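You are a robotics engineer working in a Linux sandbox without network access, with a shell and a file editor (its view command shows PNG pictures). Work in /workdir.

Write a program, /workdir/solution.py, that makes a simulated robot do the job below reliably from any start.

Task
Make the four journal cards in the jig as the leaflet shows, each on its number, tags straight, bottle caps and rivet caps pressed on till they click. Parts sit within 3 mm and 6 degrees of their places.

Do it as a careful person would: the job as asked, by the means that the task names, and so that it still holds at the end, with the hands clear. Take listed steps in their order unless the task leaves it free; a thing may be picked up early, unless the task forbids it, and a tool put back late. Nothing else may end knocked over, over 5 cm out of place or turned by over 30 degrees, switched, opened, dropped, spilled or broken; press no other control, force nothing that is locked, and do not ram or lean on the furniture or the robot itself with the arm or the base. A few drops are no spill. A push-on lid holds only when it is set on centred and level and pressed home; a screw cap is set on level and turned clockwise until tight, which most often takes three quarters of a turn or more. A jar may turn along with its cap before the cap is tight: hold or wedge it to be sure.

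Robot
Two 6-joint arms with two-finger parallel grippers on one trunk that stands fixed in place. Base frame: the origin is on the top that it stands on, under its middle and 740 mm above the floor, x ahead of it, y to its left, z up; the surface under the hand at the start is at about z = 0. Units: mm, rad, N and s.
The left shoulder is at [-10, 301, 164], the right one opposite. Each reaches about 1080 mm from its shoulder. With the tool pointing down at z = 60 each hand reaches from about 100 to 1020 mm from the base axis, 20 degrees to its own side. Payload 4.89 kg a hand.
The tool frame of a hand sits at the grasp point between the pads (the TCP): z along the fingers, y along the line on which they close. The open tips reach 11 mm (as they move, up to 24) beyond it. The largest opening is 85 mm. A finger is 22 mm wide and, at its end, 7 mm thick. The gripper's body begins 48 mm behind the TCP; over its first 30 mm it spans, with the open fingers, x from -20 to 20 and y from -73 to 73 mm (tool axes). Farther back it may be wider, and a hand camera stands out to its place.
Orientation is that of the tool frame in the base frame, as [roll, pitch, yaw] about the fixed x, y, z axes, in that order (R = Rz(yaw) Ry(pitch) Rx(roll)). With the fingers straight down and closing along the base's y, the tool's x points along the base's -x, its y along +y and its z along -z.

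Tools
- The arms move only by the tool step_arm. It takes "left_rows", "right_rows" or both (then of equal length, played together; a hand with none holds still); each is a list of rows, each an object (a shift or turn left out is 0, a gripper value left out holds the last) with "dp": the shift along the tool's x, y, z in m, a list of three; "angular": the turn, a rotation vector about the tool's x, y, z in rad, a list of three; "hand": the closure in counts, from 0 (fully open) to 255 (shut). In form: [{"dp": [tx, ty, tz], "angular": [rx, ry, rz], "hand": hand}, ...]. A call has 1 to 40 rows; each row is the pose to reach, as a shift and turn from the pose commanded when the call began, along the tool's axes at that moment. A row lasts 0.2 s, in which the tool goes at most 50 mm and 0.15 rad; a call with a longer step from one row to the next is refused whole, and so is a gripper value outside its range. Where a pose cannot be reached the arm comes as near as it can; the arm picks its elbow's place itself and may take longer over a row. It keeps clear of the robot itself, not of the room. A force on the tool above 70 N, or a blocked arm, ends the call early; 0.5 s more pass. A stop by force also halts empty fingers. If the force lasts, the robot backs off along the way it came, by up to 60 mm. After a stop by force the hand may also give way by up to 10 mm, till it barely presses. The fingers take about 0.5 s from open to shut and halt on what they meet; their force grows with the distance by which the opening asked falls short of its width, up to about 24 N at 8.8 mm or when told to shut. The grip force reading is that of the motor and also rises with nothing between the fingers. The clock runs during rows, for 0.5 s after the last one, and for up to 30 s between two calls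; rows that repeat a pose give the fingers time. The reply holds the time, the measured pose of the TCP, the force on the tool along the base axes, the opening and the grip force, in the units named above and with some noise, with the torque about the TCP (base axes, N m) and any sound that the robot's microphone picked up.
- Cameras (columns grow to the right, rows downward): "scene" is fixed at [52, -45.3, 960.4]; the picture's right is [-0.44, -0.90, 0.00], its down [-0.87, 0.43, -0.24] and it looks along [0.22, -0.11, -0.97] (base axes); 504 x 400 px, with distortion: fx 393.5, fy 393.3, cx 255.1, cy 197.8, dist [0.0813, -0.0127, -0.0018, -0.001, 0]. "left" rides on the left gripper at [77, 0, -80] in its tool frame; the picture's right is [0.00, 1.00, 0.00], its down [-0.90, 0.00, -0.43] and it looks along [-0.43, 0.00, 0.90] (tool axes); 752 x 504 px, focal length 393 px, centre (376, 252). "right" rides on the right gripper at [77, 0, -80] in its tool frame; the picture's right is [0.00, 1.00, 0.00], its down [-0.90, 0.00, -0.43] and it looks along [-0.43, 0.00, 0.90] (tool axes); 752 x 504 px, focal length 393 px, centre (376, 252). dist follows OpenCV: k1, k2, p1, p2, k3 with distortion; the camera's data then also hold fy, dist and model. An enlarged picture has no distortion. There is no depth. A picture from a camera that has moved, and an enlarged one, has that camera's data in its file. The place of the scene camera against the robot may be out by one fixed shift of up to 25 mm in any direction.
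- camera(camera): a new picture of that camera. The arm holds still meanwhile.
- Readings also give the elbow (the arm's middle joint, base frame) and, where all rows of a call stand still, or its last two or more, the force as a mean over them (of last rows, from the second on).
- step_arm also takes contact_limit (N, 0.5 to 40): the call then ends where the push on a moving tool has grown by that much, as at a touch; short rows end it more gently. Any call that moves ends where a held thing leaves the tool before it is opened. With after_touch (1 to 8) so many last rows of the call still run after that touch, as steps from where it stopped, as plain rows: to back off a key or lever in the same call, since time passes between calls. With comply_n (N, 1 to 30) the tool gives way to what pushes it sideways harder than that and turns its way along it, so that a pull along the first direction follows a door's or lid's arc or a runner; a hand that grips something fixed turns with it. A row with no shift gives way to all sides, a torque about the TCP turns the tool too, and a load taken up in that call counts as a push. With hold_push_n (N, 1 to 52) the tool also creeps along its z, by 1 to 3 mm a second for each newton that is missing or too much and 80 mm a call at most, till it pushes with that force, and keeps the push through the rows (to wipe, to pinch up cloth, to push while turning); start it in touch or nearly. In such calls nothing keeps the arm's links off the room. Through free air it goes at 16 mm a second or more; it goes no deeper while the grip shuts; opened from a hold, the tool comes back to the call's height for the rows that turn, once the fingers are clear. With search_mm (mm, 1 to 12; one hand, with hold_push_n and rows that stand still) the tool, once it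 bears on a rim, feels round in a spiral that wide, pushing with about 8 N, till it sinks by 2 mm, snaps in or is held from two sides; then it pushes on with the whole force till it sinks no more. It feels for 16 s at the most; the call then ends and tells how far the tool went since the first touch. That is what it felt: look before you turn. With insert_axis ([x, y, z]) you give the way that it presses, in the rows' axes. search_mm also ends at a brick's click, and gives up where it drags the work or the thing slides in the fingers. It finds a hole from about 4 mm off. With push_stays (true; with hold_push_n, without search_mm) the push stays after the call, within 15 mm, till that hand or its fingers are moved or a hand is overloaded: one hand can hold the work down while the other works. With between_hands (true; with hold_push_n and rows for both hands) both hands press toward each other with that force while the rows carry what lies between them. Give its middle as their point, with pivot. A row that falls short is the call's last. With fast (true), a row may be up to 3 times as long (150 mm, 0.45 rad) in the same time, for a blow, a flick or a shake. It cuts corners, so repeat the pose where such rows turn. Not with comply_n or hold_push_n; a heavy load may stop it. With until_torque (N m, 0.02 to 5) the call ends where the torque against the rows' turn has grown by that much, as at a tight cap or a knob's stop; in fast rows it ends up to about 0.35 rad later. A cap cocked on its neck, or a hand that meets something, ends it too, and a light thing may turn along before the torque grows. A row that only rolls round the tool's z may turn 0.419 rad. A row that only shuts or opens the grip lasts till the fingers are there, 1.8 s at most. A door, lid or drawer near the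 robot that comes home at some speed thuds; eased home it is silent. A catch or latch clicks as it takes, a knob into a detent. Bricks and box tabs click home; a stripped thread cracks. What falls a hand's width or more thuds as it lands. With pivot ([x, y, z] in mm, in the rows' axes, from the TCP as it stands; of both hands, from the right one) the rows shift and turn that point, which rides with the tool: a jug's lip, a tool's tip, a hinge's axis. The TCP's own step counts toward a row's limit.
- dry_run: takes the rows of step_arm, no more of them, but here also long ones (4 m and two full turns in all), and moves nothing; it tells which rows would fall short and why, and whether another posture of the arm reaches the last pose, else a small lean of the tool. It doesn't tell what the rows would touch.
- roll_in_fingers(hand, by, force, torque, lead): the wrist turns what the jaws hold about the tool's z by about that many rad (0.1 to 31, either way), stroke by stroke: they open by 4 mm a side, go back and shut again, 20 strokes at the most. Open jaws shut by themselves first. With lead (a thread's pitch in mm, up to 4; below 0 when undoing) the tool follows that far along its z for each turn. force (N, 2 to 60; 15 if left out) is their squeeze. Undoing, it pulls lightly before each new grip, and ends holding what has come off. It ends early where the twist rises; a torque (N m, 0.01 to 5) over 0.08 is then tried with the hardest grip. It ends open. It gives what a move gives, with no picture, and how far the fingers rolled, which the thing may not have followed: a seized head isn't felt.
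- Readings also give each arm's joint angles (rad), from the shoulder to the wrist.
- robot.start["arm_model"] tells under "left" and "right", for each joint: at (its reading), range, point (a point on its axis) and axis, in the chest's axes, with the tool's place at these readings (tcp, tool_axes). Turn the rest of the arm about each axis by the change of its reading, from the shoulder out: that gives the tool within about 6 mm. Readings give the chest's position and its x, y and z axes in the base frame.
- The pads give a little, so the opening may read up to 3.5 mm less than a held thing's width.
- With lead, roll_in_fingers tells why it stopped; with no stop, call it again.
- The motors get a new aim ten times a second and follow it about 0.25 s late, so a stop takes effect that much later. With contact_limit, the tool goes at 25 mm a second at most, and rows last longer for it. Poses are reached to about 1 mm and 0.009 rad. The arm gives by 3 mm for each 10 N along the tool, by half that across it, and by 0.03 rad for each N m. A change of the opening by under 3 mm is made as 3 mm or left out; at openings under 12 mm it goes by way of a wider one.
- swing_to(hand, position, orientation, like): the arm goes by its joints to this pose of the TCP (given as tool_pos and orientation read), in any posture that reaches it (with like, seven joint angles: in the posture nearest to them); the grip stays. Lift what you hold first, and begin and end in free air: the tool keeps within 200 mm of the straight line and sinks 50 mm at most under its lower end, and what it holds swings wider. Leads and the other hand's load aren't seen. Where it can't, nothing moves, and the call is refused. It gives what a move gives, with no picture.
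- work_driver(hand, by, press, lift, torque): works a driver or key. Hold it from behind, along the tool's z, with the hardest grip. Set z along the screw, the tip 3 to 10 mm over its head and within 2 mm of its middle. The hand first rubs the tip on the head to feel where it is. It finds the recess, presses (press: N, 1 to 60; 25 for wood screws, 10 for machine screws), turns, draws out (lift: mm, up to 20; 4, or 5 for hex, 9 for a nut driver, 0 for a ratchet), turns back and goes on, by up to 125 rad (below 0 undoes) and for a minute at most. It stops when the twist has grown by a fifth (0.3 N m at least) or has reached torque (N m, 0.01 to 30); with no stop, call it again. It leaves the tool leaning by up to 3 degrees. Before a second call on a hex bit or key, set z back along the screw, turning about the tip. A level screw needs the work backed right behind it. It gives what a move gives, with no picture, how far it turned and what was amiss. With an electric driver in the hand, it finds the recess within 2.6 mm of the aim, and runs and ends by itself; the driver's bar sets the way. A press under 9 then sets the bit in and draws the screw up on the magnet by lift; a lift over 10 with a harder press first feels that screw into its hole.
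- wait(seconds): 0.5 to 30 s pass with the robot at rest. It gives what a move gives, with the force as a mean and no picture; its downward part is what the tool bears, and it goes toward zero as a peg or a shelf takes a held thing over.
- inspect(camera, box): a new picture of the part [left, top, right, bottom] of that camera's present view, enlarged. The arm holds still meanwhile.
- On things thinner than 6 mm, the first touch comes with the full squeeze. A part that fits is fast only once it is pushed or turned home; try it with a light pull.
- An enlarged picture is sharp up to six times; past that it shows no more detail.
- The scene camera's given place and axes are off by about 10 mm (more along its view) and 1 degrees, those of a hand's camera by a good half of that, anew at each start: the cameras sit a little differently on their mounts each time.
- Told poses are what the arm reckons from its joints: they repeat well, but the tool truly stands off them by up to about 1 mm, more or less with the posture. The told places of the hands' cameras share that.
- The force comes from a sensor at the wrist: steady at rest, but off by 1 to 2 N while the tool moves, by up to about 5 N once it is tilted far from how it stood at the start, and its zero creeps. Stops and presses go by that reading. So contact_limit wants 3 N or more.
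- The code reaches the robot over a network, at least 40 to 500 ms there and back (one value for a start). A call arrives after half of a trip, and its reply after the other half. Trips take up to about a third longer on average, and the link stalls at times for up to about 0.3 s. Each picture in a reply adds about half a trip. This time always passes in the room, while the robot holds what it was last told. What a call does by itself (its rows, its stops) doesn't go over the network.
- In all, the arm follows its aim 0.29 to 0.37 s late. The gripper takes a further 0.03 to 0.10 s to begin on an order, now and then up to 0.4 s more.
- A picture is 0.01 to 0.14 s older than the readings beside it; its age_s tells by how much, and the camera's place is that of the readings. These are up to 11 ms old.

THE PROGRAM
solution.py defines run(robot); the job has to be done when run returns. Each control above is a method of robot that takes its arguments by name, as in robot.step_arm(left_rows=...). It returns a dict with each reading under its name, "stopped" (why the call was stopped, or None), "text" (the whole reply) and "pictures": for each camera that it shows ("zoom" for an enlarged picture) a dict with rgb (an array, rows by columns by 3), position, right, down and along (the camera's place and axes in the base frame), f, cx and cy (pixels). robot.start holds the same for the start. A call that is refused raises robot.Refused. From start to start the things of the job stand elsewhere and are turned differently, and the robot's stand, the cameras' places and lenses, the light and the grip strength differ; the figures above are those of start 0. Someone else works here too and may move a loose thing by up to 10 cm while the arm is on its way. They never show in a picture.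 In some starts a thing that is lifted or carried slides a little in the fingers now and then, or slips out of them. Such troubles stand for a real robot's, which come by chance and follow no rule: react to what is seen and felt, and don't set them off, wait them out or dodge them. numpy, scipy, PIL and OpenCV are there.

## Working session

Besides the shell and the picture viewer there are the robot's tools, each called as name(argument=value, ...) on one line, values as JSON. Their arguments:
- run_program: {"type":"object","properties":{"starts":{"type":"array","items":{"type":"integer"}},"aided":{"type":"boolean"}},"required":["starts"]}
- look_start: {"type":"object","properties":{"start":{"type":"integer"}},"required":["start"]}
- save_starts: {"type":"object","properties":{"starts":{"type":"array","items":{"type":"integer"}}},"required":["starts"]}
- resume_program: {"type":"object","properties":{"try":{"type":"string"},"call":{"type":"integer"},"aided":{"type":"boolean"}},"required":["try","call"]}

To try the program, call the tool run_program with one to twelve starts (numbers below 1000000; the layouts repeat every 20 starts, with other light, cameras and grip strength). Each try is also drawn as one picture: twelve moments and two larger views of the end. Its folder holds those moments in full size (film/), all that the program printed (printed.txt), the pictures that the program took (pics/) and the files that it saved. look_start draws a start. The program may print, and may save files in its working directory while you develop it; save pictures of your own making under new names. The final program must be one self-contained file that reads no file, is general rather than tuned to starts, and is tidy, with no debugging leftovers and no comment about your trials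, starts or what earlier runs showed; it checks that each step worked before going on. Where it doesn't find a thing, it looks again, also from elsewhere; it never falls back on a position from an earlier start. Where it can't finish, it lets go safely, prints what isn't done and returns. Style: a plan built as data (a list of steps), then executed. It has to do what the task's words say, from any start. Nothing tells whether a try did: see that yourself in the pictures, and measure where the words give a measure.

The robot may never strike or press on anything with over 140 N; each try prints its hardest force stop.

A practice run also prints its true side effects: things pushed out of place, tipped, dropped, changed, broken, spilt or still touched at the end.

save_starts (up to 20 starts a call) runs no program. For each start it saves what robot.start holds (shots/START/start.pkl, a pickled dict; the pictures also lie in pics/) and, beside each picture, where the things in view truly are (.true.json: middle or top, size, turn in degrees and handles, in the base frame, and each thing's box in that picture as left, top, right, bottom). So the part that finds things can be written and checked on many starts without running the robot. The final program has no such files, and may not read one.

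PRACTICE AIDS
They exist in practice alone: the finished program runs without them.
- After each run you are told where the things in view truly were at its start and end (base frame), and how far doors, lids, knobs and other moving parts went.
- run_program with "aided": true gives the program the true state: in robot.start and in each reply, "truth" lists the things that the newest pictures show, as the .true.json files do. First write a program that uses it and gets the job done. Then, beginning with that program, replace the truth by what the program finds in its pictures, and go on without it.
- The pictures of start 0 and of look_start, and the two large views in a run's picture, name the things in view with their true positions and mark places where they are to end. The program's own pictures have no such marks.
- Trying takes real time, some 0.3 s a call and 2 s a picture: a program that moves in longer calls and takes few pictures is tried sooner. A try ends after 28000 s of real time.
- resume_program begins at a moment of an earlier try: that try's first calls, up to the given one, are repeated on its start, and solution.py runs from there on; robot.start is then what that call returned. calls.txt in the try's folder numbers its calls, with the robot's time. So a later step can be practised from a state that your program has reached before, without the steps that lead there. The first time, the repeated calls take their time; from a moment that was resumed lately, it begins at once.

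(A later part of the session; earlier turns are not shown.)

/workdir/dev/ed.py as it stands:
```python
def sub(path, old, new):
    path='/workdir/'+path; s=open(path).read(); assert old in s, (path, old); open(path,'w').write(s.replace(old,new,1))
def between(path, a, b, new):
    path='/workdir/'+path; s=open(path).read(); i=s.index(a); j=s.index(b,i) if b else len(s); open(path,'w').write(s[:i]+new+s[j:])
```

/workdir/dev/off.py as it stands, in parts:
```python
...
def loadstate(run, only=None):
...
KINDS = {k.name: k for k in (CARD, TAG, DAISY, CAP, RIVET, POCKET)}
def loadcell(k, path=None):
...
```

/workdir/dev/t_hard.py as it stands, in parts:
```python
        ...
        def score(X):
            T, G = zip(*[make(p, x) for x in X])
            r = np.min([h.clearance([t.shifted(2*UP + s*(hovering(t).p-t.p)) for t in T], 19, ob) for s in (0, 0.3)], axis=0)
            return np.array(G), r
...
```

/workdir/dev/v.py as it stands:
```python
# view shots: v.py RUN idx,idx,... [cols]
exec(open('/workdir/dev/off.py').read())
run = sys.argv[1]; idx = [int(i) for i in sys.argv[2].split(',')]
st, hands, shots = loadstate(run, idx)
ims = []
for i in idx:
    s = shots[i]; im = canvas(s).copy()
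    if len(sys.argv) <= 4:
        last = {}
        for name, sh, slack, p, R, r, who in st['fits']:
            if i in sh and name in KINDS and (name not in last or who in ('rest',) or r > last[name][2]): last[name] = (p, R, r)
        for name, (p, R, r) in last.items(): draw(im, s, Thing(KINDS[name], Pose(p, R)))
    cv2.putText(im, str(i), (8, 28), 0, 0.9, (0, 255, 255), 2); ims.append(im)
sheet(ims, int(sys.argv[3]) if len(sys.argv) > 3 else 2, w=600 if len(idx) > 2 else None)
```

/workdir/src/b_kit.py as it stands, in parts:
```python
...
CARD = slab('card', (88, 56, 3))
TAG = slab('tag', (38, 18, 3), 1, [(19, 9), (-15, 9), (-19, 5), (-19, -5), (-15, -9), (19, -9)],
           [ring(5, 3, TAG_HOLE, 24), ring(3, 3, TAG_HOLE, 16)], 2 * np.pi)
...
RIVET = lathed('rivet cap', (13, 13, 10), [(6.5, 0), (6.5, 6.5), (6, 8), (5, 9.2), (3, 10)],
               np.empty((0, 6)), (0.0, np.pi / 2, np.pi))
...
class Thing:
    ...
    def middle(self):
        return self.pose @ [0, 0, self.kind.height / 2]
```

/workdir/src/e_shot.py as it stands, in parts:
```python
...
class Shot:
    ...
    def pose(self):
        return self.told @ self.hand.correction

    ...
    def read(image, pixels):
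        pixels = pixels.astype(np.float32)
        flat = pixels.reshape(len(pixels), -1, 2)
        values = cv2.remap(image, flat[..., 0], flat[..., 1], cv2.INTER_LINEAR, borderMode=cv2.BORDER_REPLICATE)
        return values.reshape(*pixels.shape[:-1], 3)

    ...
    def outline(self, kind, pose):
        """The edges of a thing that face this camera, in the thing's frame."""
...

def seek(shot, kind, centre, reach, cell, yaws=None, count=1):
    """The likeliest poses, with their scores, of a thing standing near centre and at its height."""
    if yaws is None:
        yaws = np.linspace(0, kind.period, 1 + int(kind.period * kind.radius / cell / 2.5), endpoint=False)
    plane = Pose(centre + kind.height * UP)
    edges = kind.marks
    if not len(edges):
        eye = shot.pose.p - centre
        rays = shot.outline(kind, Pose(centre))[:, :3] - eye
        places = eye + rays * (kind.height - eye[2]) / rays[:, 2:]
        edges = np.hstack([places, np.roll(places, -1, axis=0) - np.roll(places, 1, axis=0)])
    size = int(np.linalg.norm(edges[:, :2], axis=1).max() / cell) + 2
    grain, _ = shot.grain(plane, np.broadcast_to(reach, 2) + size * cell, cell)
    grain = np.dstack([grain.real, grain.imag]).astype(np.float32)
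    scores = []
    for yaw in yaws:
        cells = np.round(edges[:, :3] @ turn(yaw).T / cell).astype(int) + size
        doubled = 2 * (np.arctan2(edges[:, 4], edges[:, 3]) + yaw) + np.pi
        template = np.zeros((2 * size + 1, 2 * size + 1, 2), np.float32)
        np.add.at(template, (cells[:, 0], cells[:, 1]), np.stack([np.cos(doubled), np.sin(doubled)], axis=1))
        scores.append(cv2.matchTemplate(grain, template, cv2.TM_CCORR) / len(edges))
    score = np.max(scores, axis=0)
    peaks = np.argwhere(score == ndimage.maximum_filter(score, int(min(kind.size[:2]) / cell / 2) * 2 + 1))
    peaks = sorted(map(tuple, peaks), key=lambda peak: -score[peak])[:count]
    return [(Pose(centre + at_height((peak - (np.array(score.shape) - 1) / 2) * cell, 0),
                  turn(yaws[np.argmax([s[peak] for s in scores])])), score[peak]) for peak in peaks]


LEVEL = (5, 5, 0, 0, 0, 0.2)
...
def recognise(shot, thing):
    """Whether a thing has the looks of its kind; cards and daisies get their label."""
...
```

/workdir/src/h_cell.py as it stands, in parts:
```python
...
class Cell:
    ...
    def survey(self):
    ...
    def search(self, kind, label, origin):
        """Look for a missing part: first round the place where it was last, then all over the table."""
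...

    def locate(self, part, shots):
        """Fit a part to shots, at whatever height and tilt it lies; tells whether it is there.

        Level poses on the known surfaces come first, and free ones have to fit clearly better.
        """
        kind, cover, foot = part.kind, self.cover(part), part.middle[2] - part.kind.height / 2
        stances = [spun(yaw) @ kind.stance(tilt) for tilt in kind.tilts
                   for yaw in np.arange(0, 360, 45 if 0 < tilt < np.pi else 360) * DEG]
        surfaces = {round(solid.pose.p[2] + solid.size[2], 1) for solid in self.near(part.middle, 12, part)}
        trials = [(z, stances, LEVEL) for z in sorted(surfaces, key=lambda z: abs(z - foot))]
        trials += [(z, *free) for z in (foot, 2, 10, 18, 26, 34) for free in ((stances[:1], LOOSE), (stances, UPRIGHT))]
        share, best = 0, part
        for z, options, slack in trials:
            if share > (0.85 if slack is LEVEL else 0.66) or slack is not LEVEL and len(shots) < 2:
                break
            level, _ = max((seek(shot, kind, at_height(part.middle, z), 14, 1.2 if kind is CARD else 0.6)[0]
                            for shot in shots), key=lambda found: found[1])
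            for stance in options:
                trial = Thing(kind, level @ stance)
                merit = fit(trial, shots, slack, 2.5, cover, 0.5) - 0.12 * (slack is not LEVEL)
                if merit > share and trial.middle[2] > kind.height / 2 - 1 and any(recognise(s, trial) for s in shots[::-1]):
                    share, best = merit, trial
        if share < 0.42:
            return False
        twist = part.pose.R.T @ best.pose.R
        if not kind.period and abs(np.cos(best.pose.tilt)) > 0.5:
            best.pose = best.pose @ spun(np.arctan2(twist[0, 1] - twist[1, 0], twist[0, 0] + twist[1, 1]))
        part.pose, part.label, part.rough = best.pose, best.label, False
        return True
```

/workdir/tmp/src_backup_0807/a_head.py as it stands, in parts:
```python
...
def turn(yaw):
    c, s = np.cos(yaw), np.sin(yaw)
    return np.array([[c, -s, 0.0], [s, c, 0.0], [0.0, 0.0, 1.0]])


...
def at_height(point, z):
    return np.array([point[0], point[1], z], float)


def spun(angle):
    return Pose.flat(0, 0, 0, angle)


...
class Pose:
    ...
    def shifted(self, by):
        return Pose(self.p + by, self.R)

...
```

```bash
cd /workdir && grep -v "feel\|pinched\|heard" runs/028_start2/log.txt | cut -c1-230 | awk 'NR<12 || /rivet cap on card 8/{f=1} NR<12{f=0; print} f' | head -150
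```

```text
[21 44s] align right True [-0.06 -4.1  -9.29] [-14.31  -0.85  -3.63] [ 335.14 -159.42   12.  ] yaw -90.0 tilt 0.0
[36 78s] align left True [-5.69  1.45 -1.92] [ -1.37 -10.95  -4.88] [ 335.14 -159.42   12.  ] yaw -90.0 tilt 0.0
[38 85s] back wall 691.8943356755345 side [ 399.   -539.92    0.  ] leaflet [ 530.14 -158.42    0.  ] shot 15
[59 130s] survey [4, 4, 4, 4, 3] [[164.0, -341.0], [430.0, -503.0], [473.0, -248.0]]
[59 130s] == card 8 
[59 130s]   choose right cost -0.7 lean 0 cam down yaw -91 depth -3.5  direct [355.18 151.97  17.  ] cpu 0.0
[63 149s]   locate True card 8 [356.18 151.68  17.  ] yaw -90.8 tilt 0.0 was [355.18 151.97  17.  ] shares [0.79, 0.42, 0.34] 3 shots [26, 27]  TRUE number eight card [356.0, 151.0, 23.0] yaw -91.0 tilt 0
[71 163s]   base pocket 8 [ 381.27 -104.64   12.  ] yaw -90.0 tilt 0.0 moved [ 0.14 -0.23 -0.  ] share 0.98 shots [28, 29]
[71 163s]   gauge d_tool [ 0.4   0.38 -0.  ] rot [0.  0.  0.1] shares [0.81] shot 29 carried [ 380.46 -105.22   65.6 ] yaw -89.9 tilt 0.2  TRUE number eight card [380.0, -105.0, 71.0] yaw -90.0 tilt 1
[80 177s]   seated True [-0.32  0.23 -0.  ] yaw 0.2 tilt 0.0 share 0.78 shot 30  TRUE number eight card [381.0, -105.0, 26.0] yaw -90.0 tilt 0
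[80 177s] == card 5 
[429 776s] == rivet cap on card 8 
[433 783s]   locate True rivet cap [ 472.72 -248.49    0.  ] yaw 0.4 tilt 0.0 was [ 473.13 -247.61    4.  ] shares [0.93, 0.72, 0.6] 10 shots [115, 116]  TRUE brass rivet cap [472.0, -248.0, 5.0] yaw 79.0 tilt 0
[433 783s]   choose right cost -0.9 lean 0 cam down yaw 170 depth -0.0 grounded direct [ 472.72 -248.49    0.  ] cpu 0.1
[437 788s]   locate True rivet cap [ 472.57 -248.47    0.  ] yaw 0.4 tilt 0.0 was [ 472.72 -248.49    0.  ] shares [0.93, 0.84, 0.69] 10 shots [117, 118]  TRUE brass rivet cap [472.0, -248.0, 5.0] yaw 79.0 tilt 0
[450 811s]   base card 8 [ 382.06 -104.69   20.  ] yaw -90.0 tilt 0.0 moved [ 1.64 -0.02  0.  ] share 0.8 shots [119, 120]
[450 811s]   gauge d_tool [-0.55  0.58 -0.  ] rot [ 0.  -0.  -0.4] shares [0.86] shot 120 carried [ 366.15 -115.8    57.6 ] yaw -89.4 tilt 0.3  TRUE brass rivet cap [366.0, -116.0, 63.0] yaw -11.0 tilt 2
[455 819s]   seated True [-0.2  -0.02  1.9 ] yaw 0.8 tilt 0.0 share 0.86 shot 121  TRUE brass rivet cap [367.0, -116.0, 33.0] yaw -18.0 tilt 0
[459 827s] == rivet cap on card 5 
[463 840s]   locate True rivet cap [ 162.5  -344.05    0.  ] yaw -0.4 tilt 0.0 was [ 163.86 -341.16    4.  ] shares [0.93, 0.47, 0.44] 10 shots [122, 123]  TRUE brass rivet cap [163.0, -344.0, 5.0] yaw -44.0 tilt 0
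[463 840s]   choose left cost 9.2 lean 18 cam down yaw -0 depth -0.0 grounded direct [ 162.5  -344.05    0.  ] cpu 1.5
[470 860s]   locate True rivet cap [ 161.75 -343.89    0.  ] yaw -0.4 tilt 0.0 was [ 162.5  -344.05    0.  ] shares [0.95, 0.77, 0.66] 10 shots [124, 125]  TRUE brass rivet cap [163.0, -344.0, 5.0] yaw -44.0 tilt 0
[480 883s]   base card 5 [ 380.71 -215.51   20.  ] yaw -90.0 tilt 0.0 moved [-0.89 -0.3   0.  ] share 0.86 shots [126, 127]
[480 883s]   gauge d_tool [ 0.59  0.44 -0.19] rot [ 0.1  -0.    0.31] shares [0.89] shot 127 carried [ 366.74 -236.27   55.7 ] yaw -90.5 tilt 0.0  TRUE brass rivet cap [368.0, -236.0, 61.0] yaw -134.0 tilt 0
[486 892s]   seated True [0.08 0.23 1.9 ] yaw 1.5 tilt 0.0 share 0.95 shot 128  TRUE brass rivet cap [367.0, -226.0, 33.0] yaw -133.0 tilt 0
[490 902s] == rivet cap on card 3 
[494 913s]   locate True rivet cap [ 431.15 -503.97   10.  ] yaw 0.4 tilt 180.0 was [ 430.31 -502.67    4.  ] shares [0.84, 0.58, 0.52] 20 shots [129, 130]  TRUE brass rivet cap [366.0, -115.0, 31.0] yaw -18.0 tilt 0
[494 913s]   choose left cost 31.2 lean 53 cam up yaw -100 depth -10.0 grounded RELAY 180>90 [ 431.15 -503.97   10.  ] cpu 5.7
[499 932s]   locate True rivet cap [ 431.25 -503.57   10.  ] yaw 0.4 tilt 180.0 was [ 431.15 -503.97   10.  ] shares [0.92, 0.75, 0.72] 10 shots [131, 132]  TRUE brass rivet cap [366.0, -115.0, 31.0] yaw -18.0 tilt 0
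[504 944s]   landing [189.13 -30.14   9.5 ] yaw -10.0 tilt 90.0
[514 977s]   locate True rivet cap [192.57 -31.74   5.19] yaw 77.7 tilt 90.0 was [188.7  -30.43   9.6 ] shares [0.97, 0.65, 0.6] 32 shots [133, 134]  TRUE brass rivet cap [366.0, -115.0, 31.0] yaw -18.0 tilt 0
[514 977s]   choose left cost 0.8 lean 0 cam up yaw 60 depth 6.2  HAUL [30.  0.  0.] [192.57 -31.74   5.19] cpu 11.5
[518 995s]   locate True rivet cap [192.89 -31.24   6.5 ] yaw 90.8 tilt 90.0 was [192.57 -31.74   5.19] shares [0.95, 0.54, 0.5] 10 shots [135, 136]  TRUE brass rivet cap [366.0, -115.0, 31.0] yaw -18.0 tilt 0
[524 1006s]   dragged [30.  0.  0.] to [223.22 -31.05   6.5 ]
[528 1016s]   locate False rivet cap [223.22 -31.05   6.5 ] yaw 90.8 tilt 90.0 was [223.22 -31.05   6.5 ] shares [0.26, 0.25, 0.23] 76 shots [137, 138]  TRUE brass rivet cap [366.0, -115.0, 31.0] yaw -18.0 tilt 0
[528 1016s] !! TROUBLE Trouble the rivet cap is not where it was | gap 85.1 at [231.9 -25.6 155.6]
[530 1022s]   search found rivet cap [197.44 -29.31   2.  ] yaw 1.2 tilt 0.0  TRUE brass rivet cap [366.0, -115.0, 31.0] yaw -18.0 tilt 0 shot 139
[534 1034s]   locate True rivet cap [198.03 -33.15   6.5 ] yaw 97.7 tilt 90.0 was [197.44 -29.31   2.  ] shares [0.96, 0.65, 0.51] 10 shots [140, 141]  TRUE brass rivet cap [366.0, -115.0, 31.0] yaw -18.0 tilt 0
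[534 1034s]   choose left cost 12.9 lean 30 cam down yaw 93 depth -6.5 grounded RELAY 90>22 [198.03 -33.15   6.5 ] cpu 6.3
[538 1047s]   locate True rivet cap [197.4  -28.53  10.  ] yaw -87.0 tilt 180.0 was [198.03 -33.15   6.5 ] shares [0.73, 0.73, 0.54] 10 shots [142, 143]  TRUE brass rivet cap [366.0, -115.0, 31.0] yaw -18.0 tilt 0
[538 1047s]   choose left cost 29.6 lean 0 cam up yaw 3 depth -10.0 grounded RELAY 180>180 [197.4  -28.53  10.  ] cpu 7.1
[542 1061s]   locate True rivet cap [197.69 -33.13   6.5 ] yaw -81.4 tilt 90.0 was [197.4  -28.53  10.  ] shares [0.95, 0.68, 0.52] 10 shots [144, 145]  TRUE brass rivet cap [366.0, -115.0, 31.0] yaw -18.0 tilt 0
[542 1061s]   choose left cost 12.9 lean 30 cam down yaw 92 depth -6.5 grounded RELAY 90>22 [197.69 -33.13   6.5 ] cpu 6.6
[546 1075s]   locate True rivet cap [197.32 -24.73   6.5 ] yaw 85.0 tilt 90.0 was [197.69 -33.13   6.5 ] shares [0.74, 0.74, 0.56] 10 shots [146, 147]  TRUE brass rivet cap [366.0, -115.0, 31.0] yaw -18.0 tilt 0
[546 1075s] !! TROUBLE Trouble the rivet cap looks different each time | gap 21.1 at [195.7  14.4  82.1]
[546 1075s]   choose left cost 11.8 lean 37 cam up yaw 92 depth -6.5 grounded RELAY 90>22 [197.32 -24.73   6.5 ] cpu 4.7
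[550 1086s]   locate True rivet cap [197.83 -33.16   6.5 ] yaw -93.4 tilt 90.0 was [197.32 -24.73   6.5 ] shares [0.94, 0.66, 0.53] 10 shots [148, 149]  TRUE brass rivet cap [366.0, -115.0, 31.0] yaw -18.0 tilt 0
[550 1086s]   choose left cost 12.8 lean 30 cam down yaw 92 depth -6.5 grounded RELAY 90>22 [197.83 -33.16   6.5 ] cpu 6.6
[554 1099s]   locate True rivet cap [197.48 -32.2    6.5 ] yaw 84.8 tilt 90.0 was [197.83 -33.16   6.5 ] shares [0.97, 0.74, 0.72] 10 shots [150, 151]  TRUE brass rivet cap [366.0, -115.0, 31.0] yaw -18.0 tilt 0
[559 1110s]   landing [190.   -27.09   4.49] yaw 90.0 tilt 22.0
[568 1141s]   locate True rivet cap [189.52 -28.61  -0.  ] yaw 89.9 tilt 0.0 was [190.14 -27.16   4.63] shares [0.96, 0.59, 0.47] 10 shots [152, 153]  TRUE brass rivet cap [366.0, -115.0, 31.0] yaw -18.0 tilt 0
[568 1141s]   choose left cost -0.8 lean 0 cam down yaw -20 depth -0.0 grounded direct [189.52 -28.61  -0.  ] cpu 0.2
[572 1146s]   locate True rivet cap [189.57 -28.61  -0.  ] yaw 89.9 tilt 0.0 was [189.52 -28.61  -0.  ] shares [0.95, 0.6, 0.56] 10 shots [154, 155]  TRUE brass rivet cap [366.0, -115.0, 31.0] yaw -18.0 tilt 0
[581 1165s]   base card 3 [ 287.79 -104.33   20.  ] yaw -89.5 tilt 0.0 moved [-1.26 -0.05  0.  ] share 0.83 shots [156, 157]
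[581 1165s]   gauge d_tool [ 0.59 -1.    0.  ] rot [-0.   -0.01 -2.42] shares [0.94] shot 157 carried [ 273.86 -115.47   57.5 ] yaw -88.1 tilt 0.2  TRUE brass rivet cap [366.0, -115.0, 31.0] yaw -18.0 tilt 0
[590 1178s]   seated True [ 0.08 -0.58  1.9 ] yaw -1.4 tilt 0.0 share 0.91 shot 158  TRUE brass rivet cap [366.0, -115.0, 31.0] yaw -18.0 tilt 0
[594 1187s] == rivet cap on card 9 
[617 1237s]   search found rivet cap [ 593.5  -400.68    2.  ] yaw -0.3 tilt 0.0  TRUE brass rivet cap [366.0, -115.0, 31.0] yaw -18.0 tilt 0 shot 168
[621 1245s]   locate True rivet cap [ 593.63 -401.19    0.  ] yaw -0.3 tilt 0.0 was [ 593.5  -400.68    2.  ] shares [0.91, 0.62, 0.61] 10 shots [169, 170]  TRUE brass rivet cap [366.0, -115.0, 31.0] yaw -18.0 tilt 0
[621 1245s]   choose left cost 5.2 lean 42 cam up yaw -86 depth 14.0  HAUL [-60.   0.   0.] [ 593.63 -401.19    0.  ] cpu 14.3
[626 1272s]   locate True rivet cap [ 591.69 -401.36    0.  ] yaw -0.3 tilt 0.0 was [ 593.63 -401.19    0.  ] shares [0.91, 0.74, 0.57] 10 shots [171, 172]  TRUE brass rivet cap [366.0, -115.0, 31.0] yaw -18.0 tilt 0
[632 1286s]   dragged [-60.   0.   0.] to [ 532.23 -401.48    0.  ]
[636 1295s]   locate False rivet cap [ 532.23 -401.48    0.  ] yaw -0.3 tilt 0.0 was [ 532.23 -401.48    0.  ] shares [0.2, 0.2, 0.2] 76 shots [173, 174]  TRUE brass rivet cap [366.0, -115.0, 31.0] yaw -18.0 tilt 0
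[636 1295s] !! TROUBLE Trouble the rivet cap is not where it was | gap 84.7 at [ 516.3 -373.7  151. ]
[638 1300s]   search found rivet cap [ 571.73 -399.56    2.  ] yaw 3.2 tilt 0.0  TRUE brass rivet cap [366.0, -115.0, 31.0] yaw -18.0 tilt 0 shot 175
[642 1309s]   locate True rivet cap [ 574.27 -401.05   -0.  ] yaw 3.2 tilt 0.0 was [ 571.73 -399.56    2.  ] shares [0.86, 0.52, 0.5] 10 shots [176, 177]  TRUE brass rivet cap [366.0, -115.0, 31.0] yaw -18.0 tilt 0
[642 1309s]   choose left cost 3.6 lean 41 cam up yaw -83 depth 13.9  HAUL [-56.38  20.52   0.  ] [ 574.27 -401.05   -0.  ] cpu 12.7
[646 1329s]   locate True rivet cap [ 574.79 -400.97    0.  ] yaw 3.2 tilt 0.0 was [ 574.27 -401.05   -0.  ] shares [0.92, 0.78, 0.61] 10 shots [178, 179]  TRUE brass rivet cap [366.0, -115.0, 31.0] yaw -18.0 tilt 0
[653 1344s]   dragged [-56.38  20.52   0.  ] to [ 518.32 -380.41    0.  ]
[657 1353s]   locate False rivet cap [ 518.32 -380.41    0.  ] yaw 3.2 tilt 0.0 was [ 518.32 -380.41    0.  ] shares [0.29, 0.24, 0.24] 86 shots [180, 181]  TRUE brass rivet cap [366.0, -115.0, 31.0] yaw -18.0 tilt 0
[657 1353s] !! TROUBLE Trouble the rivet cap is not where it was | gap 85.1 at [ 502.3 -352.8  151.5]
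[659 1359s]   search found rivet cap [ 558.87 -395.74    2.  ] yaw -0.7 tilt 0.0  TRUE brass rivet cap [366.0, -115.0, 31.0] yaw -18.0 tilt 0 shot 182
[663 1368s]   locate True rivet cap [ 561.29 -395.72   -0.  ] yaw -0.7 tilt 0.0 was [ 558.87 -395.74    2.  ] shares [0.78, 0.46, 0.44] 10 shots [183, 184]  TRUE brass rivet cap [366.0, -115.0, 31.0] yaw -18.0 tilt 0
[663 1368s]   choose left cost 8.1 lean 37 cam down yaw -171 depth -0.0 grounded RELAY 0>0 [ 561.29 -395.72   -0.  ] cpu 11.8
[667 1384s]   locate True rivet cap [ 561.77 -396.     -0.  ] yaw -0.7 tilt 0.0 was [ 561.29 -395.72   -0.  ] shares [0.93, 0.56, 0.49] 10 shots [185, 186]  TRUE brass rivet cap [366.0, -115.0, 31.0] yaw -18.0 tilt 0
[672 1396s]   landing [190.    44.03   0.02] yaw 70.0 tilt 0.0
[685 1430s]   locate True rivet cap [188.74  45.67  -0.  ] yaw 70.3 tilt 0.0 was [189.49  43.96  -0.  ] shares [0.91, 0.5, 0.45] 10 shots [187, 188]  TRUE brass rivet cap [366.0, -115.0, 31.0] yaw -18.0 tilt 0
[685 1430s]   choose left cost -0.8 lean 0 cam down yaw 140 depth -0.0 grounded direct [188.74  45.67  -0.  ] cpu 0.2
[689 1434s]   locate True rivet cap [189.08  45.64  -0.  ] yaw 70.3 tilt 0.0 was [188.74  45.67  -0.  ] shares [0.93, 0.55, 0.55] 10 shots [189, 190]  TRUE brass rivet cap [366.0, -115.0, 31.0] yaw -18.0 tilt 0
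[698 1453s]   base card 9 [ 289.33 -214.65   20.  ] yaw -89.8 tilt 0.0 moved [0.82 0.32 0.  ] share 0.48 shots [191, 192]
[698 1453s]   gauge d_tool [-0.99  0.53  0.  ] rot [-0.    0.   -0.27] shares [0.94] shot 192 carried [ 272.63 -225.51   58.  ] yaw -89.5 tilt 0.1  TRUE brass rivet cap [366.0, -115.0, 31.0] yaw -18.0 tilt 0
[704 1463s]   seated True [-0.   -0.84  1.9 ] yaw -1.1 tilt 0.0 share 0.87 shot 193  TRUE brass rivet cap [366.0, -115.0, 31.0] yaw -18.0 tilt 0
[708 1471s] == card 8 review
[712 1476s]   locate True card 8 [ 380.7  -104.54   20.  ] yaw -90.0 tilt 0.0 was [ 382.06 -104.69   20.  ] shares [0.92] 1 shots [194, 195]  TRUE number eight card [381.0, -104.0, 26.0] yaw -90.0 tilt 0
[712 1476s]   seated True [-0.1  -0.56 -0.  ] yaw 0.0 tilt 0.0 share 0.92 shot 195  TRUE number eight card [381.0, -104.0, 26.0] yaw -90.0 tilt 0
[712 1476s] == tag on card 8 review
[716 1486s]   locate False tag [ 365.67 -127.47   23.  ] yaw -89.1 tilt 0.0 was [ 365.67 -127.47   23.  ] shares [0.9, 0.85, 0.85] 18 shots [196, 197]  TRUE wish tag [367.0, -127.0, 25.0] yaw -89.0 tilt 0
[716 1486s] !! TROUBLE Trouble the tag is not where it was | gap 84.7 at [ 372.3 -127.8  173.4]
[716 1486s] == card 8 review
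[720 1496s]   locate True card 8 [ 379.58 -104.62   20.  ] yaw -90.0 tilt 0.0 was [ 380.7  -104.54   20.  ] shares [0.86] 1 shots [198, 199]  TRUE number eight card [381.0, -104.0, 26.0] yaw -90.0 tilt 0
[720 1496s]   seated True [-0.02 -1.69 -0.  ] yaw 0.0 tilt 0.0 share 0.86 shot 199  TRUE number eight card [381.0, -104.0, 26.0] yaw -90.0 tilt 0
[774 1660s] !! TROUBLE Missing a tag cannot be found | gap 85.1 at [ 498.5 -354.4  308.6]
[774 1660s] == FAILED tag on card 8 a tag cannot be found
[774 1660s] == card 5 review
[778 1668s]   locate True card 5 [ 381.38 -214.83   20.36] yaw -89.9 tilt 0.8 was [ 380.71 -215.51   20.  ] shares [0.75, 0.75, 0.73] 18 shots [224, 225]  TRUE number five card [382.0, -215.0, 26.0] yaw -90.0 tilt 0
[778 1668s]   seated True [0.28 0.36 0.36] yaw 0.0 tilt 0.8 share 0.16 shot 225  TRUE number five card [382.0, -215.0, 26.0] yaw -90.0 tilt 0
[778 1668s] == tag on card 5 review
[783 1679s]   locate False tag [ 366.64 -237.86   23.  ] yaw -90.2 tilt 0.0 was [ 366.64 -237.86   23.  ] shares [0.93, 0.93, 0.93] 19 shots [226, 227]  TRUE wish tag [367.0, -238.0, 25.0] yaw -90.0 tilt 0
[783 1679s] !! TROUBLE Trouble the tag is not where it was | gap 85.1 at [ 334.8 -237.9  170.9]
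[783 1679s] == card 5 review
[787 1690s]   locate True card 5 [ 381.49 -214.94   20.54] yaw -90.0 tilt 0.7 was [ 381.38 -214.83   20.36] shares [0.8, 0.5, 0.34] 7 shots [228, 229]  TRUE number five card [382.0, -215.0, 26.0] yaw -90.0 tilt 0
[787 1690s]   seated True [0.38 0.47 0.54] yaw -0.0 tilt 0.7 share 0.8 shot 229  TRUE number five card [382.0, -215.0, 26.0] yaw -90.0 tilt 0
[837 1818s] !! TROUBLE Missing a tag cannot be found | gap 85.1 at [475.2  44.  307.1]
[837 1818s] == FAILED tag on card 5 a tag cannot be found
[837 1818s] == card 3 review
[841 1830s]   locate True card 3 [ 288.75 -104.33   20.  ] yaw -89.9 tilt 0.0 was [ 287.79 -104.33   20.  ] shares [0.8, 0.48, 0.48] 6 shots [254, 255]  TRUE number three card [289.0, -104.0, 26.0] yaw -90.0 tilt 0
[841 1830s]   seated True [ 0.34 -0.69 -0.  ] yaw 0.2 tilt 0.0 share 0.34 shot 255  TRUE number three card [289.0, -104.0, 26.0] yaw -90.0 tilt 0
[841 1830s] == tag on card 3 review
[845 1845s]   locate False tag [ 274.28 -127.69   23.  ] yaw -90.7 tilt 0.0 was [ 274.28 -127.69   23.  ] shares [0.86, 0.84, 0.73] 18 shots [256, 257]  TRUE wish tag [273.0, -128.0, 25.0] yaw -91.0 tilt 0
[845 1845s] !! TROUBLE Trouble the tag is not where it was | gap 85.1 at [ 306.  -128.1  170.4]
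[845 1845s] == card 3 review
[849 1864s]   locate True card 3 [ 288.84 -104.43   20.  ] yaw -90.0 tilt 0.0 was [ 288.75 -104.33   20.  ] shares [0.73, 0.48, 0.38] 6 shots [258, 259]  TRUE number three card [289.0, -104.0, 26.0] yaw -90.0 tilt 0
[849 1864s]   seated True [ 0.44 -0.6  -0.  ] yaw 0.1 tilt 0.0 share 0.33 shot 259  TRUE number three card [289.0, -104.0, 26.0] yaw -90.0 tilt 0
[899 2014s] !! TROUBLE Missing a tag cannot be found | gap 85.1 at [ 421.5 -354.9  262.2]
[899 2014s] == FAILED tag on card 3 a tag cannot be found
[899 2014s] == card 9 review
[903 2025s]   locate True card 9 [ 289.63 -214.68   20.96] yaw -89.8 tilt 0.9 was [ 289.33 -214.65   20.  ] shares [0.63, 0.63, 0.63] 18 shots [284, 285]  TRUE number nine card [289.0, -215.0, 26.0] yaw -90.0 tilt 0
[903 2025s]   seated True [0.39 0.16 0.96] yaw 0.2 tilt 0.9 share 0.2 shot 285  TRUE number nine card [289.0, -215.0, 26.0] yaw -90.0 tilt 0
[903 2025s] == tag on card 9 review
[907 2040s]   locate False tag [ 273.53 -237.14   23.  ] yaw -91.3 tilt 0.0 was [ 273.53 -237.14   23.  ] shares [0.9, 0.9, 0.88] 18 shots [286, 287]  TRUE wish tag [274.0, -237.0, 25.0] yaw -91.0 tilt 0
[907 2040s] !! TROUBLE Trouble the tag is not where it was | gap 85.1 at [ 300.7 -252.3  170.5]
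[907 2040s] == card 9 review
[911 2058s]   locate True card 9 [ 289.7  -215.18   20.95] yaw -89.9 tilt 0.4 was [ 289.63 -214.68   20.96] shares [0.65, 0.65, 0.62] 18 shots [288, 289]  TRUE number nine card [289.0, -215.0, 26.0] yaw -90.0 tilt 0
[911 2058s]   seated True [0.89 0.23 0.95] yaw 0.1 tilt 0.4 share 0.42 shot 289  TRUE number nine card [289.0, -215.0, 26.0] yaw -90.0 tilt 0
[963 2208s] !! TROUBLE Missing a tag cannot be found | gap 85.1 at [475.7  43.8 306.8]
[963 2208s] == FAILED tag on card 9 a tag cannot be found
[968 2221s] END number eight card [381.0, -104.0, 26.0] yaw -90.0 tilt 0 [20.0, 31.0]
[968 2221s] END yellow daisy [381.0, -84.0, 25.0] yaw -91.0 tilt 0 [23.0, 26.0]
[968 2221s] END wish tag [273.0, -128.0, 25.0] yaw -91.0 tilt 0 [23.0, 26.0]
[968 2221s] END number five card [382.0, -215.0, 26.0] yaw -90.0 tilt 0 [20.0, 31.0]
[968 2221s] END white daisy [381.0, -195.0, 25.0] yaw -91.0 tilt 0 [23.0, 26.0]
[968 2221s] END wish tag [367.0, -127.0, 25.0] yaw -89.0 tilt 0 [23.0, 26.0]
[968 2221s] END number three card [289.0, -104.0, 26.0] yaw -90.0 tilt 0 [20.0, 31.0]
[968 2221s] END orange daisy [288.0, -84.0, 25.0] yaw -90.0 tilt 0 [23.0, 26.0]
[968 2221s] END wish tag [274.0, -237.0, 25.0] yaw -91.0 tilt 0 [23.0, 26.0]
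[968 2221s] END number nine card [289.0, -215.0, 26.0] yaw -90.0 tilt 0 [20.0, 31.0]
[968 2221s] END pink daisy [290.0, -195.0, 25.0] yaw -91.0 tilt 0 [23.0, 26.0]
[968 2221s] END wish tag [367.0, -238.0, 25.0] yaw -90.0 tilt 0 [23.0, 26.0]
[968 2221s] END navy bottle cap [289.0, -84.0, 30.0] yaw -91.0 tilt 0 [26.0, 34.0]
[968 2221s] END brass rivet cap [367.0, -226.0, 31.0] yaw -133.0 tilt 0 [26.0, 36.0]
[968 2221s] END navy bottle cap [382.0, -195.0, 30.0] yaw -91.0 tilt 0 [26.0, 34.0]
[968 2221s] END brass rivet cap [366.0, -115.0, 31.0] yaw -18.0 tilt 0 [26.0, 36.0]
```

```bash
cd /workdir && grep -n "dragged" -B2 runs/028_start2/log.txt | cut -c1-200; grep -c . runs/028_start2/calls.txt; sed -n '628,634p' runs/028_start2/calls.txt | cut -c1-300; python dev/v.py 028_start2 133,134,142,143,146,147 3
```

```text
206-[518 995s]   locate True rivet cap [192.89 -31.24   6.5 ] yaw 90.8 tilt 90.0 was [192.57 -31.74   5.19] shares [0.95, 0.54, 0.5] 10 shots [135, 136]  TRUE brass rivet cap [366.0, -115.0, 31.0] yaw
207-[521 1000s]   feel 4 True settled [0.04 0.29 0.37] 2 end [0.24 0.19 4.17] z 36.2 F [ 1.2 -0.2 -0.5]
208:[524 1006s]   dragged [30.  0.  0.] to [223.22 -31.05   6.5 ]
--
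243-[626 1272s]   locate True rivet cap [ 591.69 -401.36    0.  ] yaw -0.3 tilt 0.0 was [ 593.63 -401.19    0.  ] shares [0.91, 0.74, 0.57] 10 shots [171, 172]  TRUE brass rivet cap [366.0, -115.0, 31
244-[629 1278s]   feel 4 True settled [ 0.04 -0.42 -0.15] 2 end [ 0.24 -0.22  3.35] z 31.5 F [ 0.6 -2.1  0.8]
245:[632 1286s]   dragged [-60.   0.   0.] to [ 532.23 -401.48    0.  ]
--
251-[646 1329s]   locate True rivet cap [ 574.79 -400.97    0.  ] yaw 3.2 tilt 0.0 was [ 574.27 -401.05   -0.  ] shares [0.92, 0.78, 0.61] 10 shots [178, 179]  TRUE brass rivet cap [366.0, -115.0, 31.
252-[650 1336s]   feel 4 True settled [ 0.24  0.16 -0.33] 3 end [0.54 0.26 3.07] z 32.0 F [ 0.4 -1.8  0.7]
253:[653 1344s]   dragged [-56.38  20.52   0.  ] to [ 518.32 -380.41    0.  ]
968
628 1275.5 s step_arm
629 1278.1 s step_arm
630 1279.4 s step_arm
631 1283.5 s step_arm
632 1285.9 s step_arm
633 1288.8 s step_arm
634 1289.1 s inspect
```

View /workdir/tmp/a.png

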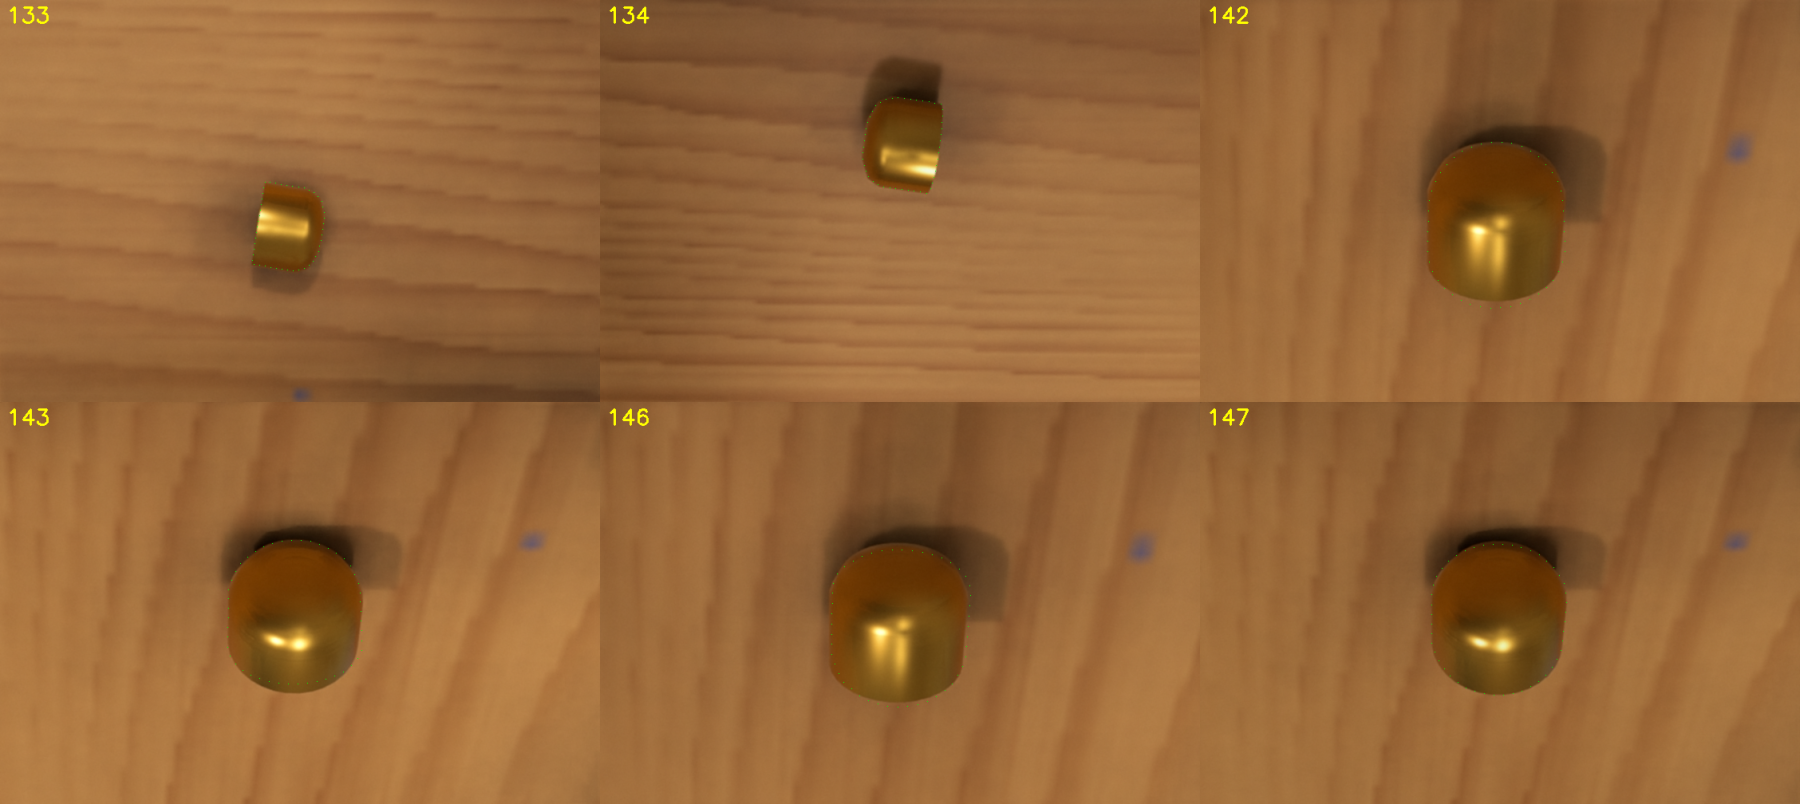

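```bash
cd /workdir && cat > dev/t_l.py <<'E'
exec(open('/workdir/dev/off.py').read())
st, hands, shots = loadstate('028_start2', [133,134,135,136,140,141,142,143,144,145,146,147,148,149])
for pair in ([133,134],[142,143],[146,147]):
    print(pair)
    for name, sh, slack, p, R, r, who in st['fits']:
        if sh == pair and r > 0.4: print('  ', slack[2:4], p, R[:,2], round(r,2))
E
python dev/t_l.py
```

```text
[133, 134]
   (0, 0) [196.72 -32.08   6.5 ] [ 0.08  1.   -0.  ] 0.5
   (0, 0) [199.56 -31.63   6.5 ] [-0.47  0.88  0.  ] 0.41
   (0, 0) [197.22 -22.42   6.5 ] [-0.12 -0.99 -0.  ] 0.6
   (8, 0.15) [193.1  -27.69   2.9 ] [ 0.01 -0.06  1.  ] 0.43
   (8, 0) [193.12 -27.95   2.68] [-0. -0.  1.] 0.45
   (8, 0) [192.18 -31.55   7.36] [0.15 0.99 0.  ] 0.52
   (8, 0) [196.63 -31.44   8.96] [-0.66  0.75  0.  ] 0.42
   (8, 0) [198.04 -27.21   7.41] [-0.99 -0.16  0.  ] 0.41
   (8, 0) [193.41 -21.88   8.61] [-0.05 -1.   -0.  ] 0.55
   (8, 0.15) [193.15 -27.59   0.37] [-0.   -0.03  1.  ] 0.42
   (8, 0) [193.12 -27.75   0.49] [-0.  0.  1.] 0.43
   (8, 0) [188.33 -27.78   6.41] [ 1.   -0.08  0.  ] 0.44
   (8, 0) [190.28 -31.41   5.06] [ 0.62  0.78 -0.  ] 0.4
   (8, 0) [192.57 -31.74   5.19] [0.15 0.99 0.  ] 0.97
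   (8, 0) [196.84 -30.67   5.34] [-0.73  0.68 -0.  ] 0.42
   (8, 0) [198.14 -27.97   6.93] [-1.    0.02 -0.  ] 0.46
   (8, 0) [196.46 -23.3    6.24] [-0.6 -0.8  0. ] 0.42
   (8, 0) [194.24 -22.34   5.56] [-0.14 -0.99 -0.  ] 0.65
   (8, 0) [190.14 -23.98   5.22] [ 0.71 -0.7   0.  ] 0.41
   (8, 0) [193.17 -28.04   8.55] [ 0. -0. -1.] 0.48
[142, 143]
   (0, 0) [197.56 -31.     0.  ] [-0. -0.  1.] 0.45
   (0, 0) [193.37 -26.88   6.5 ] [ 0.94 -0.34 -0.  ] 0.54
   (0, 0) [201.4  -30.85   6.5 ] [-0.94  0.34  0.  ] 0.5
   (0, 0) [197.22 -24.94   6.5 ] [ 0.04 -1.   -0.  ] 0.73
   (0, 0) [193.85 -26.22   6.5 ] [ 0.82 -0.58 -0.  ] 0.46
   (0, 0) [197.4  -28.53  10.  ] [ 0.  0. -1.] 0.73
[146, 147]
   (0, 0) [197.63 -30.84   0.  ] [-0. -0.  1.] 0.56
   (0, 0) [193.49 -26.92   6.5 ] [ 0.94 -0.35 -0.  ] 0.47
   (0, 0) [193.76 -32.02   6.5 ] [ 0.84  0.54 -0.  ] 0.4
   (0, 0) [201.53 -30.78   6.5 ] [-0.94  0.34  0.  ] 0.51
   (0, 0) [200.74 -26.27   6.5 ] [-0.75 -0.66 -0.  ] 0.41
   (0, 0) [197.32 -24.73   6.5 ] [ 0.04 -1.   -0.  ] 0.74
   (0, 0) [194.36 -25.96   6.5 ] [ 0.72 -0.69 -0.  ] 0.47
   (0, 0) [197.49 -28.35  10.  ] [ 0. -0. -1.] 0.74
```

```bash
cd /workdir && python - <<'E'
exec(open('dev/ed.py').read())
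sub('src/e_shot.py', "def seek(shot, kind, centre, reach, cell, yaws=None, count=1):", "def seek(shot, kind, centre, reach, cell, yaws=None, count=1, stance=spun(0)):")
sub('src/e_shot.py', "rays = shot.outline(kind, Pose(centre))[:, :3] - eye", "rays = stance @ shot.outline(kind, stance.shifted(centre))[:, :3] - eye")
sub('src/e_shot.py', "turn(yaws[np.argmax([s[peak] for s in scores])])), score[peak]) for peak in peaks]", "turn(yaws[np.argmax([s[peak] for s in scores])])) @ stance, score[peak]) for peak in peaks]")
sub('src/h_cell.py', """            level, _ = max((seek(shot, kind, at_height(part.middle, z), 14, 1.2 if kind is CARD else 0.6)[0]
                            for shot in shots), key=lambda found: found[1])
            for stance in options:
                trial = Thing(kind, level @ stance)
                merit = fit(trial, shots, slack, 2.5, cover, 0.5) - 0.12 * (slack is not LEVEL)
                if merit > share and trial.middle[2] > kind.height / 2 - 1 and any(recognise(s, trial) for s in shots[::-1]):
                    share, best = merit, trial
""", """            for stance in options:
                sightings = [seek(shot, kind, at_height(part.middle, z), 14, cell, stance=stance)[0] for shot in shots]
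                trial = Thing(kind, max(sightings, key=lambda sighting: sighting[1])[0], part.label)
                merit = fit(trial, shots, slack, 2.5, cover, 0.5) - 0.12 * (slack is not LEVEL)
                if merit > share and trial.middle[2] > kind.height / 2 - 1:
                    if self.capped(part) or any(recognise(shot, trial) for shot in shots[::-1]):
                        share, best = merit, trial
""")
sub('src/h_cell.py', "        share, best = 0, part\n", "        share, best, cell = 0, part, 1.2 if kind is CARD else 0.6\n")
sub('src/h_cell.py', "np.arange(0, 360, 45 if", "np.arange(0, 360, 30 if")
sub('src/h_cell.py', "    def locate(self, part, shots):", '''    def capped(self, part):
        """Whether a tag's eyelet, by which it is known, is under a rivet cap."""
        return any(kind is RIVET and self.placed.get((TAG, number)) is part for kind, number in self.placed)

    def locate(self, part, shots):''')
E
cat > dev/t_l.py <<'E'
exec(open('/workdir/dev/off.py').read())
import re
run = sys.argv[1]
lines = [l for l in open(f'/workdir/runs/{run}/log.txt') if 'locate' in l and (len(sys.argv) < 3 or sys.argv[2] in l)]
cell = loadcell(int(run.split('start')[1]), f'/workdir/runs/{run}/survey.pkl')
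for l in lines:
    idx = eval(re.search(r'shots (\[.*?\])', l).group(1)); was = np.array(re.search(r'was \[(.*?)\]', l).group(1).split(), float)
    kind = next(k for n, k in KINDS.items() if n in l.split('[')[1])
    st, hands, shots = loadstate(run, idx)
    part = Thing(kind, Pose(was)); part.pose = Pose(at_height(was, 0)) if was[2] < 11 and kind is RIVET else part.pose
    cell.loose = [part]
    old = fit; rs = []
    def spy(*a): r = old(*a); rs.append(round(float(r), 2)); return r
    fit = spy; t = time.time(); ok = cell.locate(part, [shots[i] for i in idx]); fit = old
    print(idx, ok, part.pose.p, part.pose.R[:, 2], sorted(rs)[::-1][:3], len(rs), f'{time.time()-t:.1f}s', '| before', l[l.index('locate')+7:][:75])
E
python dev/t_l.py 028_start2 "e rivet"
```

```text
[115, 116] True [ 472.72 -248.49    0.  ] [-0.  0.  1.] [0.93, 0.72, 0.54] 14 0.5s | before True rivet cap [ 472.72 -248.49    0.  ] yaw 0.4 tilt 0.0 was [ 473.13 -247
[117, 118] True [ 472.57 -248.47    0.  ] [0. 0. 1.] [0.93, 0.84, 0.66] 14 0.5s | before True rivet cap [ 472.57 -248.47    0.  ] yaw 0.4 tilt 0.0 was [ 472.72 -248
[122, 123] True [ 162.5  -344.05    0.  ] [0. 0. 1.] [0.93, 0.47, 0.42] 14 0.4s | before True rivet cap [ 162.5  -344.05    0.  ] yaw -0.4 tilt 0.0 was [ 163.86 -34
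[124, 125] True [ 161.75 -343.89    0.  ] [0. 0. 1.] [0.95, 0.78, 0.7] 14 0.5s | before True rivet cap [ 161.75 -343.89    0.  ] yaw -0.4 tilt 0.0 was [ 162.5  -34
[129, 130] True [ 431.15 -503.97   10.  ] [ 0.  0. -1.] [0.85, 0.58, 0.54] 14 0.5s | before True rivet cap [ 431.15 -503.97   10.  ] yaw 0.4 tilt 180.0 was [ 430.31 -5
[131, 132] True [ 431.25 -503.57   10.  ] [ 0. -0. -1.] [0.92, 0.75, 0.73] 14 0.5s | before True rivet cap [ 431.25 -503.57   10.  ] yaw 0.4 tilt 180.0 was [ 431.15 -5
[133, 134] True [194.34 -22.4    5.48] [-0.18 -0.98 -0.  ] [0.68, 0.57, 0.52] 104 3.4s | before True rivet cap [192.57 -31.74   5.19] yaw 77.7 tilt 90.0 was [188.7  -30.43
[135, 136] True [192.89 -31.24   6.5 ] [0.16 0.99 0.  ] [0.95, 0.95, 0.56] 14 0.5s | before True rivet cap [192.89 -31.24   6.5 ] yaw 90.8 tilt 90.0 was [192.57 -31.74
[137, 138] False [223.22 -31.05   0.  ] [0. 0. 1.] [0.32, 0.28, 0.28] 104 3.5s | before False rivet cap [223.22 -31.05   6.5 ] yaw 90.8 tilt 90.0 was [223.22 -31.0
[140, 141] True [198.03 -33.15   6.5 ] [-0.05  1.    0.  ] [0.96, 0.69, 0.49] 14 0.5s | before True rivet cap [198.03 -33.15   6.5 ] yaw 97.7 tilt 90.0 was [197.44 -29.31
[142, 143] True [197.55 -32.08   6.5 ] [-0.05  1.    0.  ] [0.97, 0.97, 0.82] 14 0.6s | before True rivet cap [197.4  -28.53  10.  ] yaw -87.0 tilt 180.0 was [198.03 -33.
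[144, 145] True [197.69 -33.13   6.5 ] [-0.04  1.   -0.  ] [0.95, 0.57, 0.54] 14 0.5s | before True rivet cap [197.69 -33.13   6.5 ] yaw -81.4 tilt 90.0 was [197.4  -28.5
[146, 147] True [197.62 -31.86   6.5 ] [-0.05  1.    0.  ] [0.95, 0.95, 0.78] 14 0.5s | before True rivet cap [197.32 -24.73   6.5 ] yaw 85.0 tilt 90.0 was [197.69 -33.13
[148, 149] True [197.81 -33.16   6.5 ] [-0.04  1.   -0.  ] [0.94, 0.94, 0.94] 14 0.5s | before True rivet cap [197.83 -33.16   6.5 ] yaw -93.4 tilt 90.0 was [197.32 -24.7
[150, 151] True [197.48 -32.19   6.5 ] [-0.04  1.    0.  ] [0.97, 0.97, 0.82] 14 0.6s | before True rivet cap [197.48 -32.2    6.5 ] yaw 84.8 tilt 90.0 was [197.83 -33.16
[152, 153] True [189.52 -28.61  -0.  ] [ 0. -0.  1.] [0.96, 0.66, 0.6] 14 0.4s | before True rivet cap [189.52 -28.61  -0.  ] yaw 89.9 tilt 0.0 was [190.14 -27.16 
[154, 155] True [189.57 -28.61  -0.  ] [ 0. -0.  1.] [0.95, 0.65, 0.58] 14 0.5s | before True rivet cap [189.57 -28.61  -0.  ] yaw 89.9 tilt 0.0 was [189.52 -28.61 
[169, 170] True [ 593.63 -401.19    0.  ] [-0. -0.  1.] [0.91, 0.62, 0.61] 14 0.4s | before True rivet cap [ 593.63 -401.19    0.  ] yaw -0.3 tilt 0.0 was [ 593.5  -40
[171, 172] True [ 591.69 -401.36    0.  ] [-0. -0.  1.] [0.91, 0.74, 0.63] 14 0.4s | before True rivet cap [ 591.69 -401.36    0.  ] yaw -0.3 tilt 0.0 was [ 593.63 -40
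[173, 174] False [ 532.23 -401.48    0.  ] [0. 0. 1.] [0.22, 0.2, 0.19] 104 3.2s | before False rivet cap [ 532.23 -401.48    0.  ] yaw -0.3 tilt 0.0 was [ 532.23 -4
[176, 177] True [ 574.27 -401.05   -0.  ] [-0. -0.  1.] [0.86, 0.54, 0.5] 14 0.4s | before True rivet cap [ 574.27 -401.05   -0.  ] yaw 3.2 tilt 0.0 was [ 571.73 -399
[178, 179] True [ 574.79 -400.97    0.  ] [-0.  0.  1.] [0.92, 0.76, 0.66] 14 0.5s | before True rivet cap [ 574.79 -400.97    0.  ] yaw 3.2 tilt 0.0 was [ 574.27 -401
[180, 181] False [ 518.32 -380.41    0.  ] [0. 0. 1.] [0.34, 0.34, 0.32] 118 3.9s | before False rivet cap [ 518.32 -380.41    0.  ] yaw 3.2 tilt 0.0 was [ 518.32 -38
[183, 184] True [ 561.29 -395.72   -0.  ] [-0. -0.  1.] [0.78, 0.43, 0.4] 14 0.5s | before True rivet cap [ 561.29 -395.72   -0.  ] yaw -0.7 tilt 0.0 was [ 558.87 -39
[185, 186] True [ 561.77 -396.     -0.  ] [0. 0. 1.] [0.93, 0.6, 0.58] 14 0.5s | before True rivet cap [ 561.77 -396.     -0.  ] yaw -0.7 tilt 0.0 was [ 561.29 -39
[187, 188] True [188.74  45.67  -0.  ] [-0. -0.  1.] [0.91, 0.51, 0.47] 14 0.4s | before True rivet cap [188.74  45.67  -0.  ] yaw 70.3 tilt 0.0 was [189.49  43.96 
[189, 190] True [189.08  45.64  -0.  ] [-0.  0.  1.] [0.93, 0.55, 0.55] 14 0.4s | before True rivet cap [189.08  45.64  -0.  ] yaw 70.3 tilt 0.0 was [188.74  45.67 
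```

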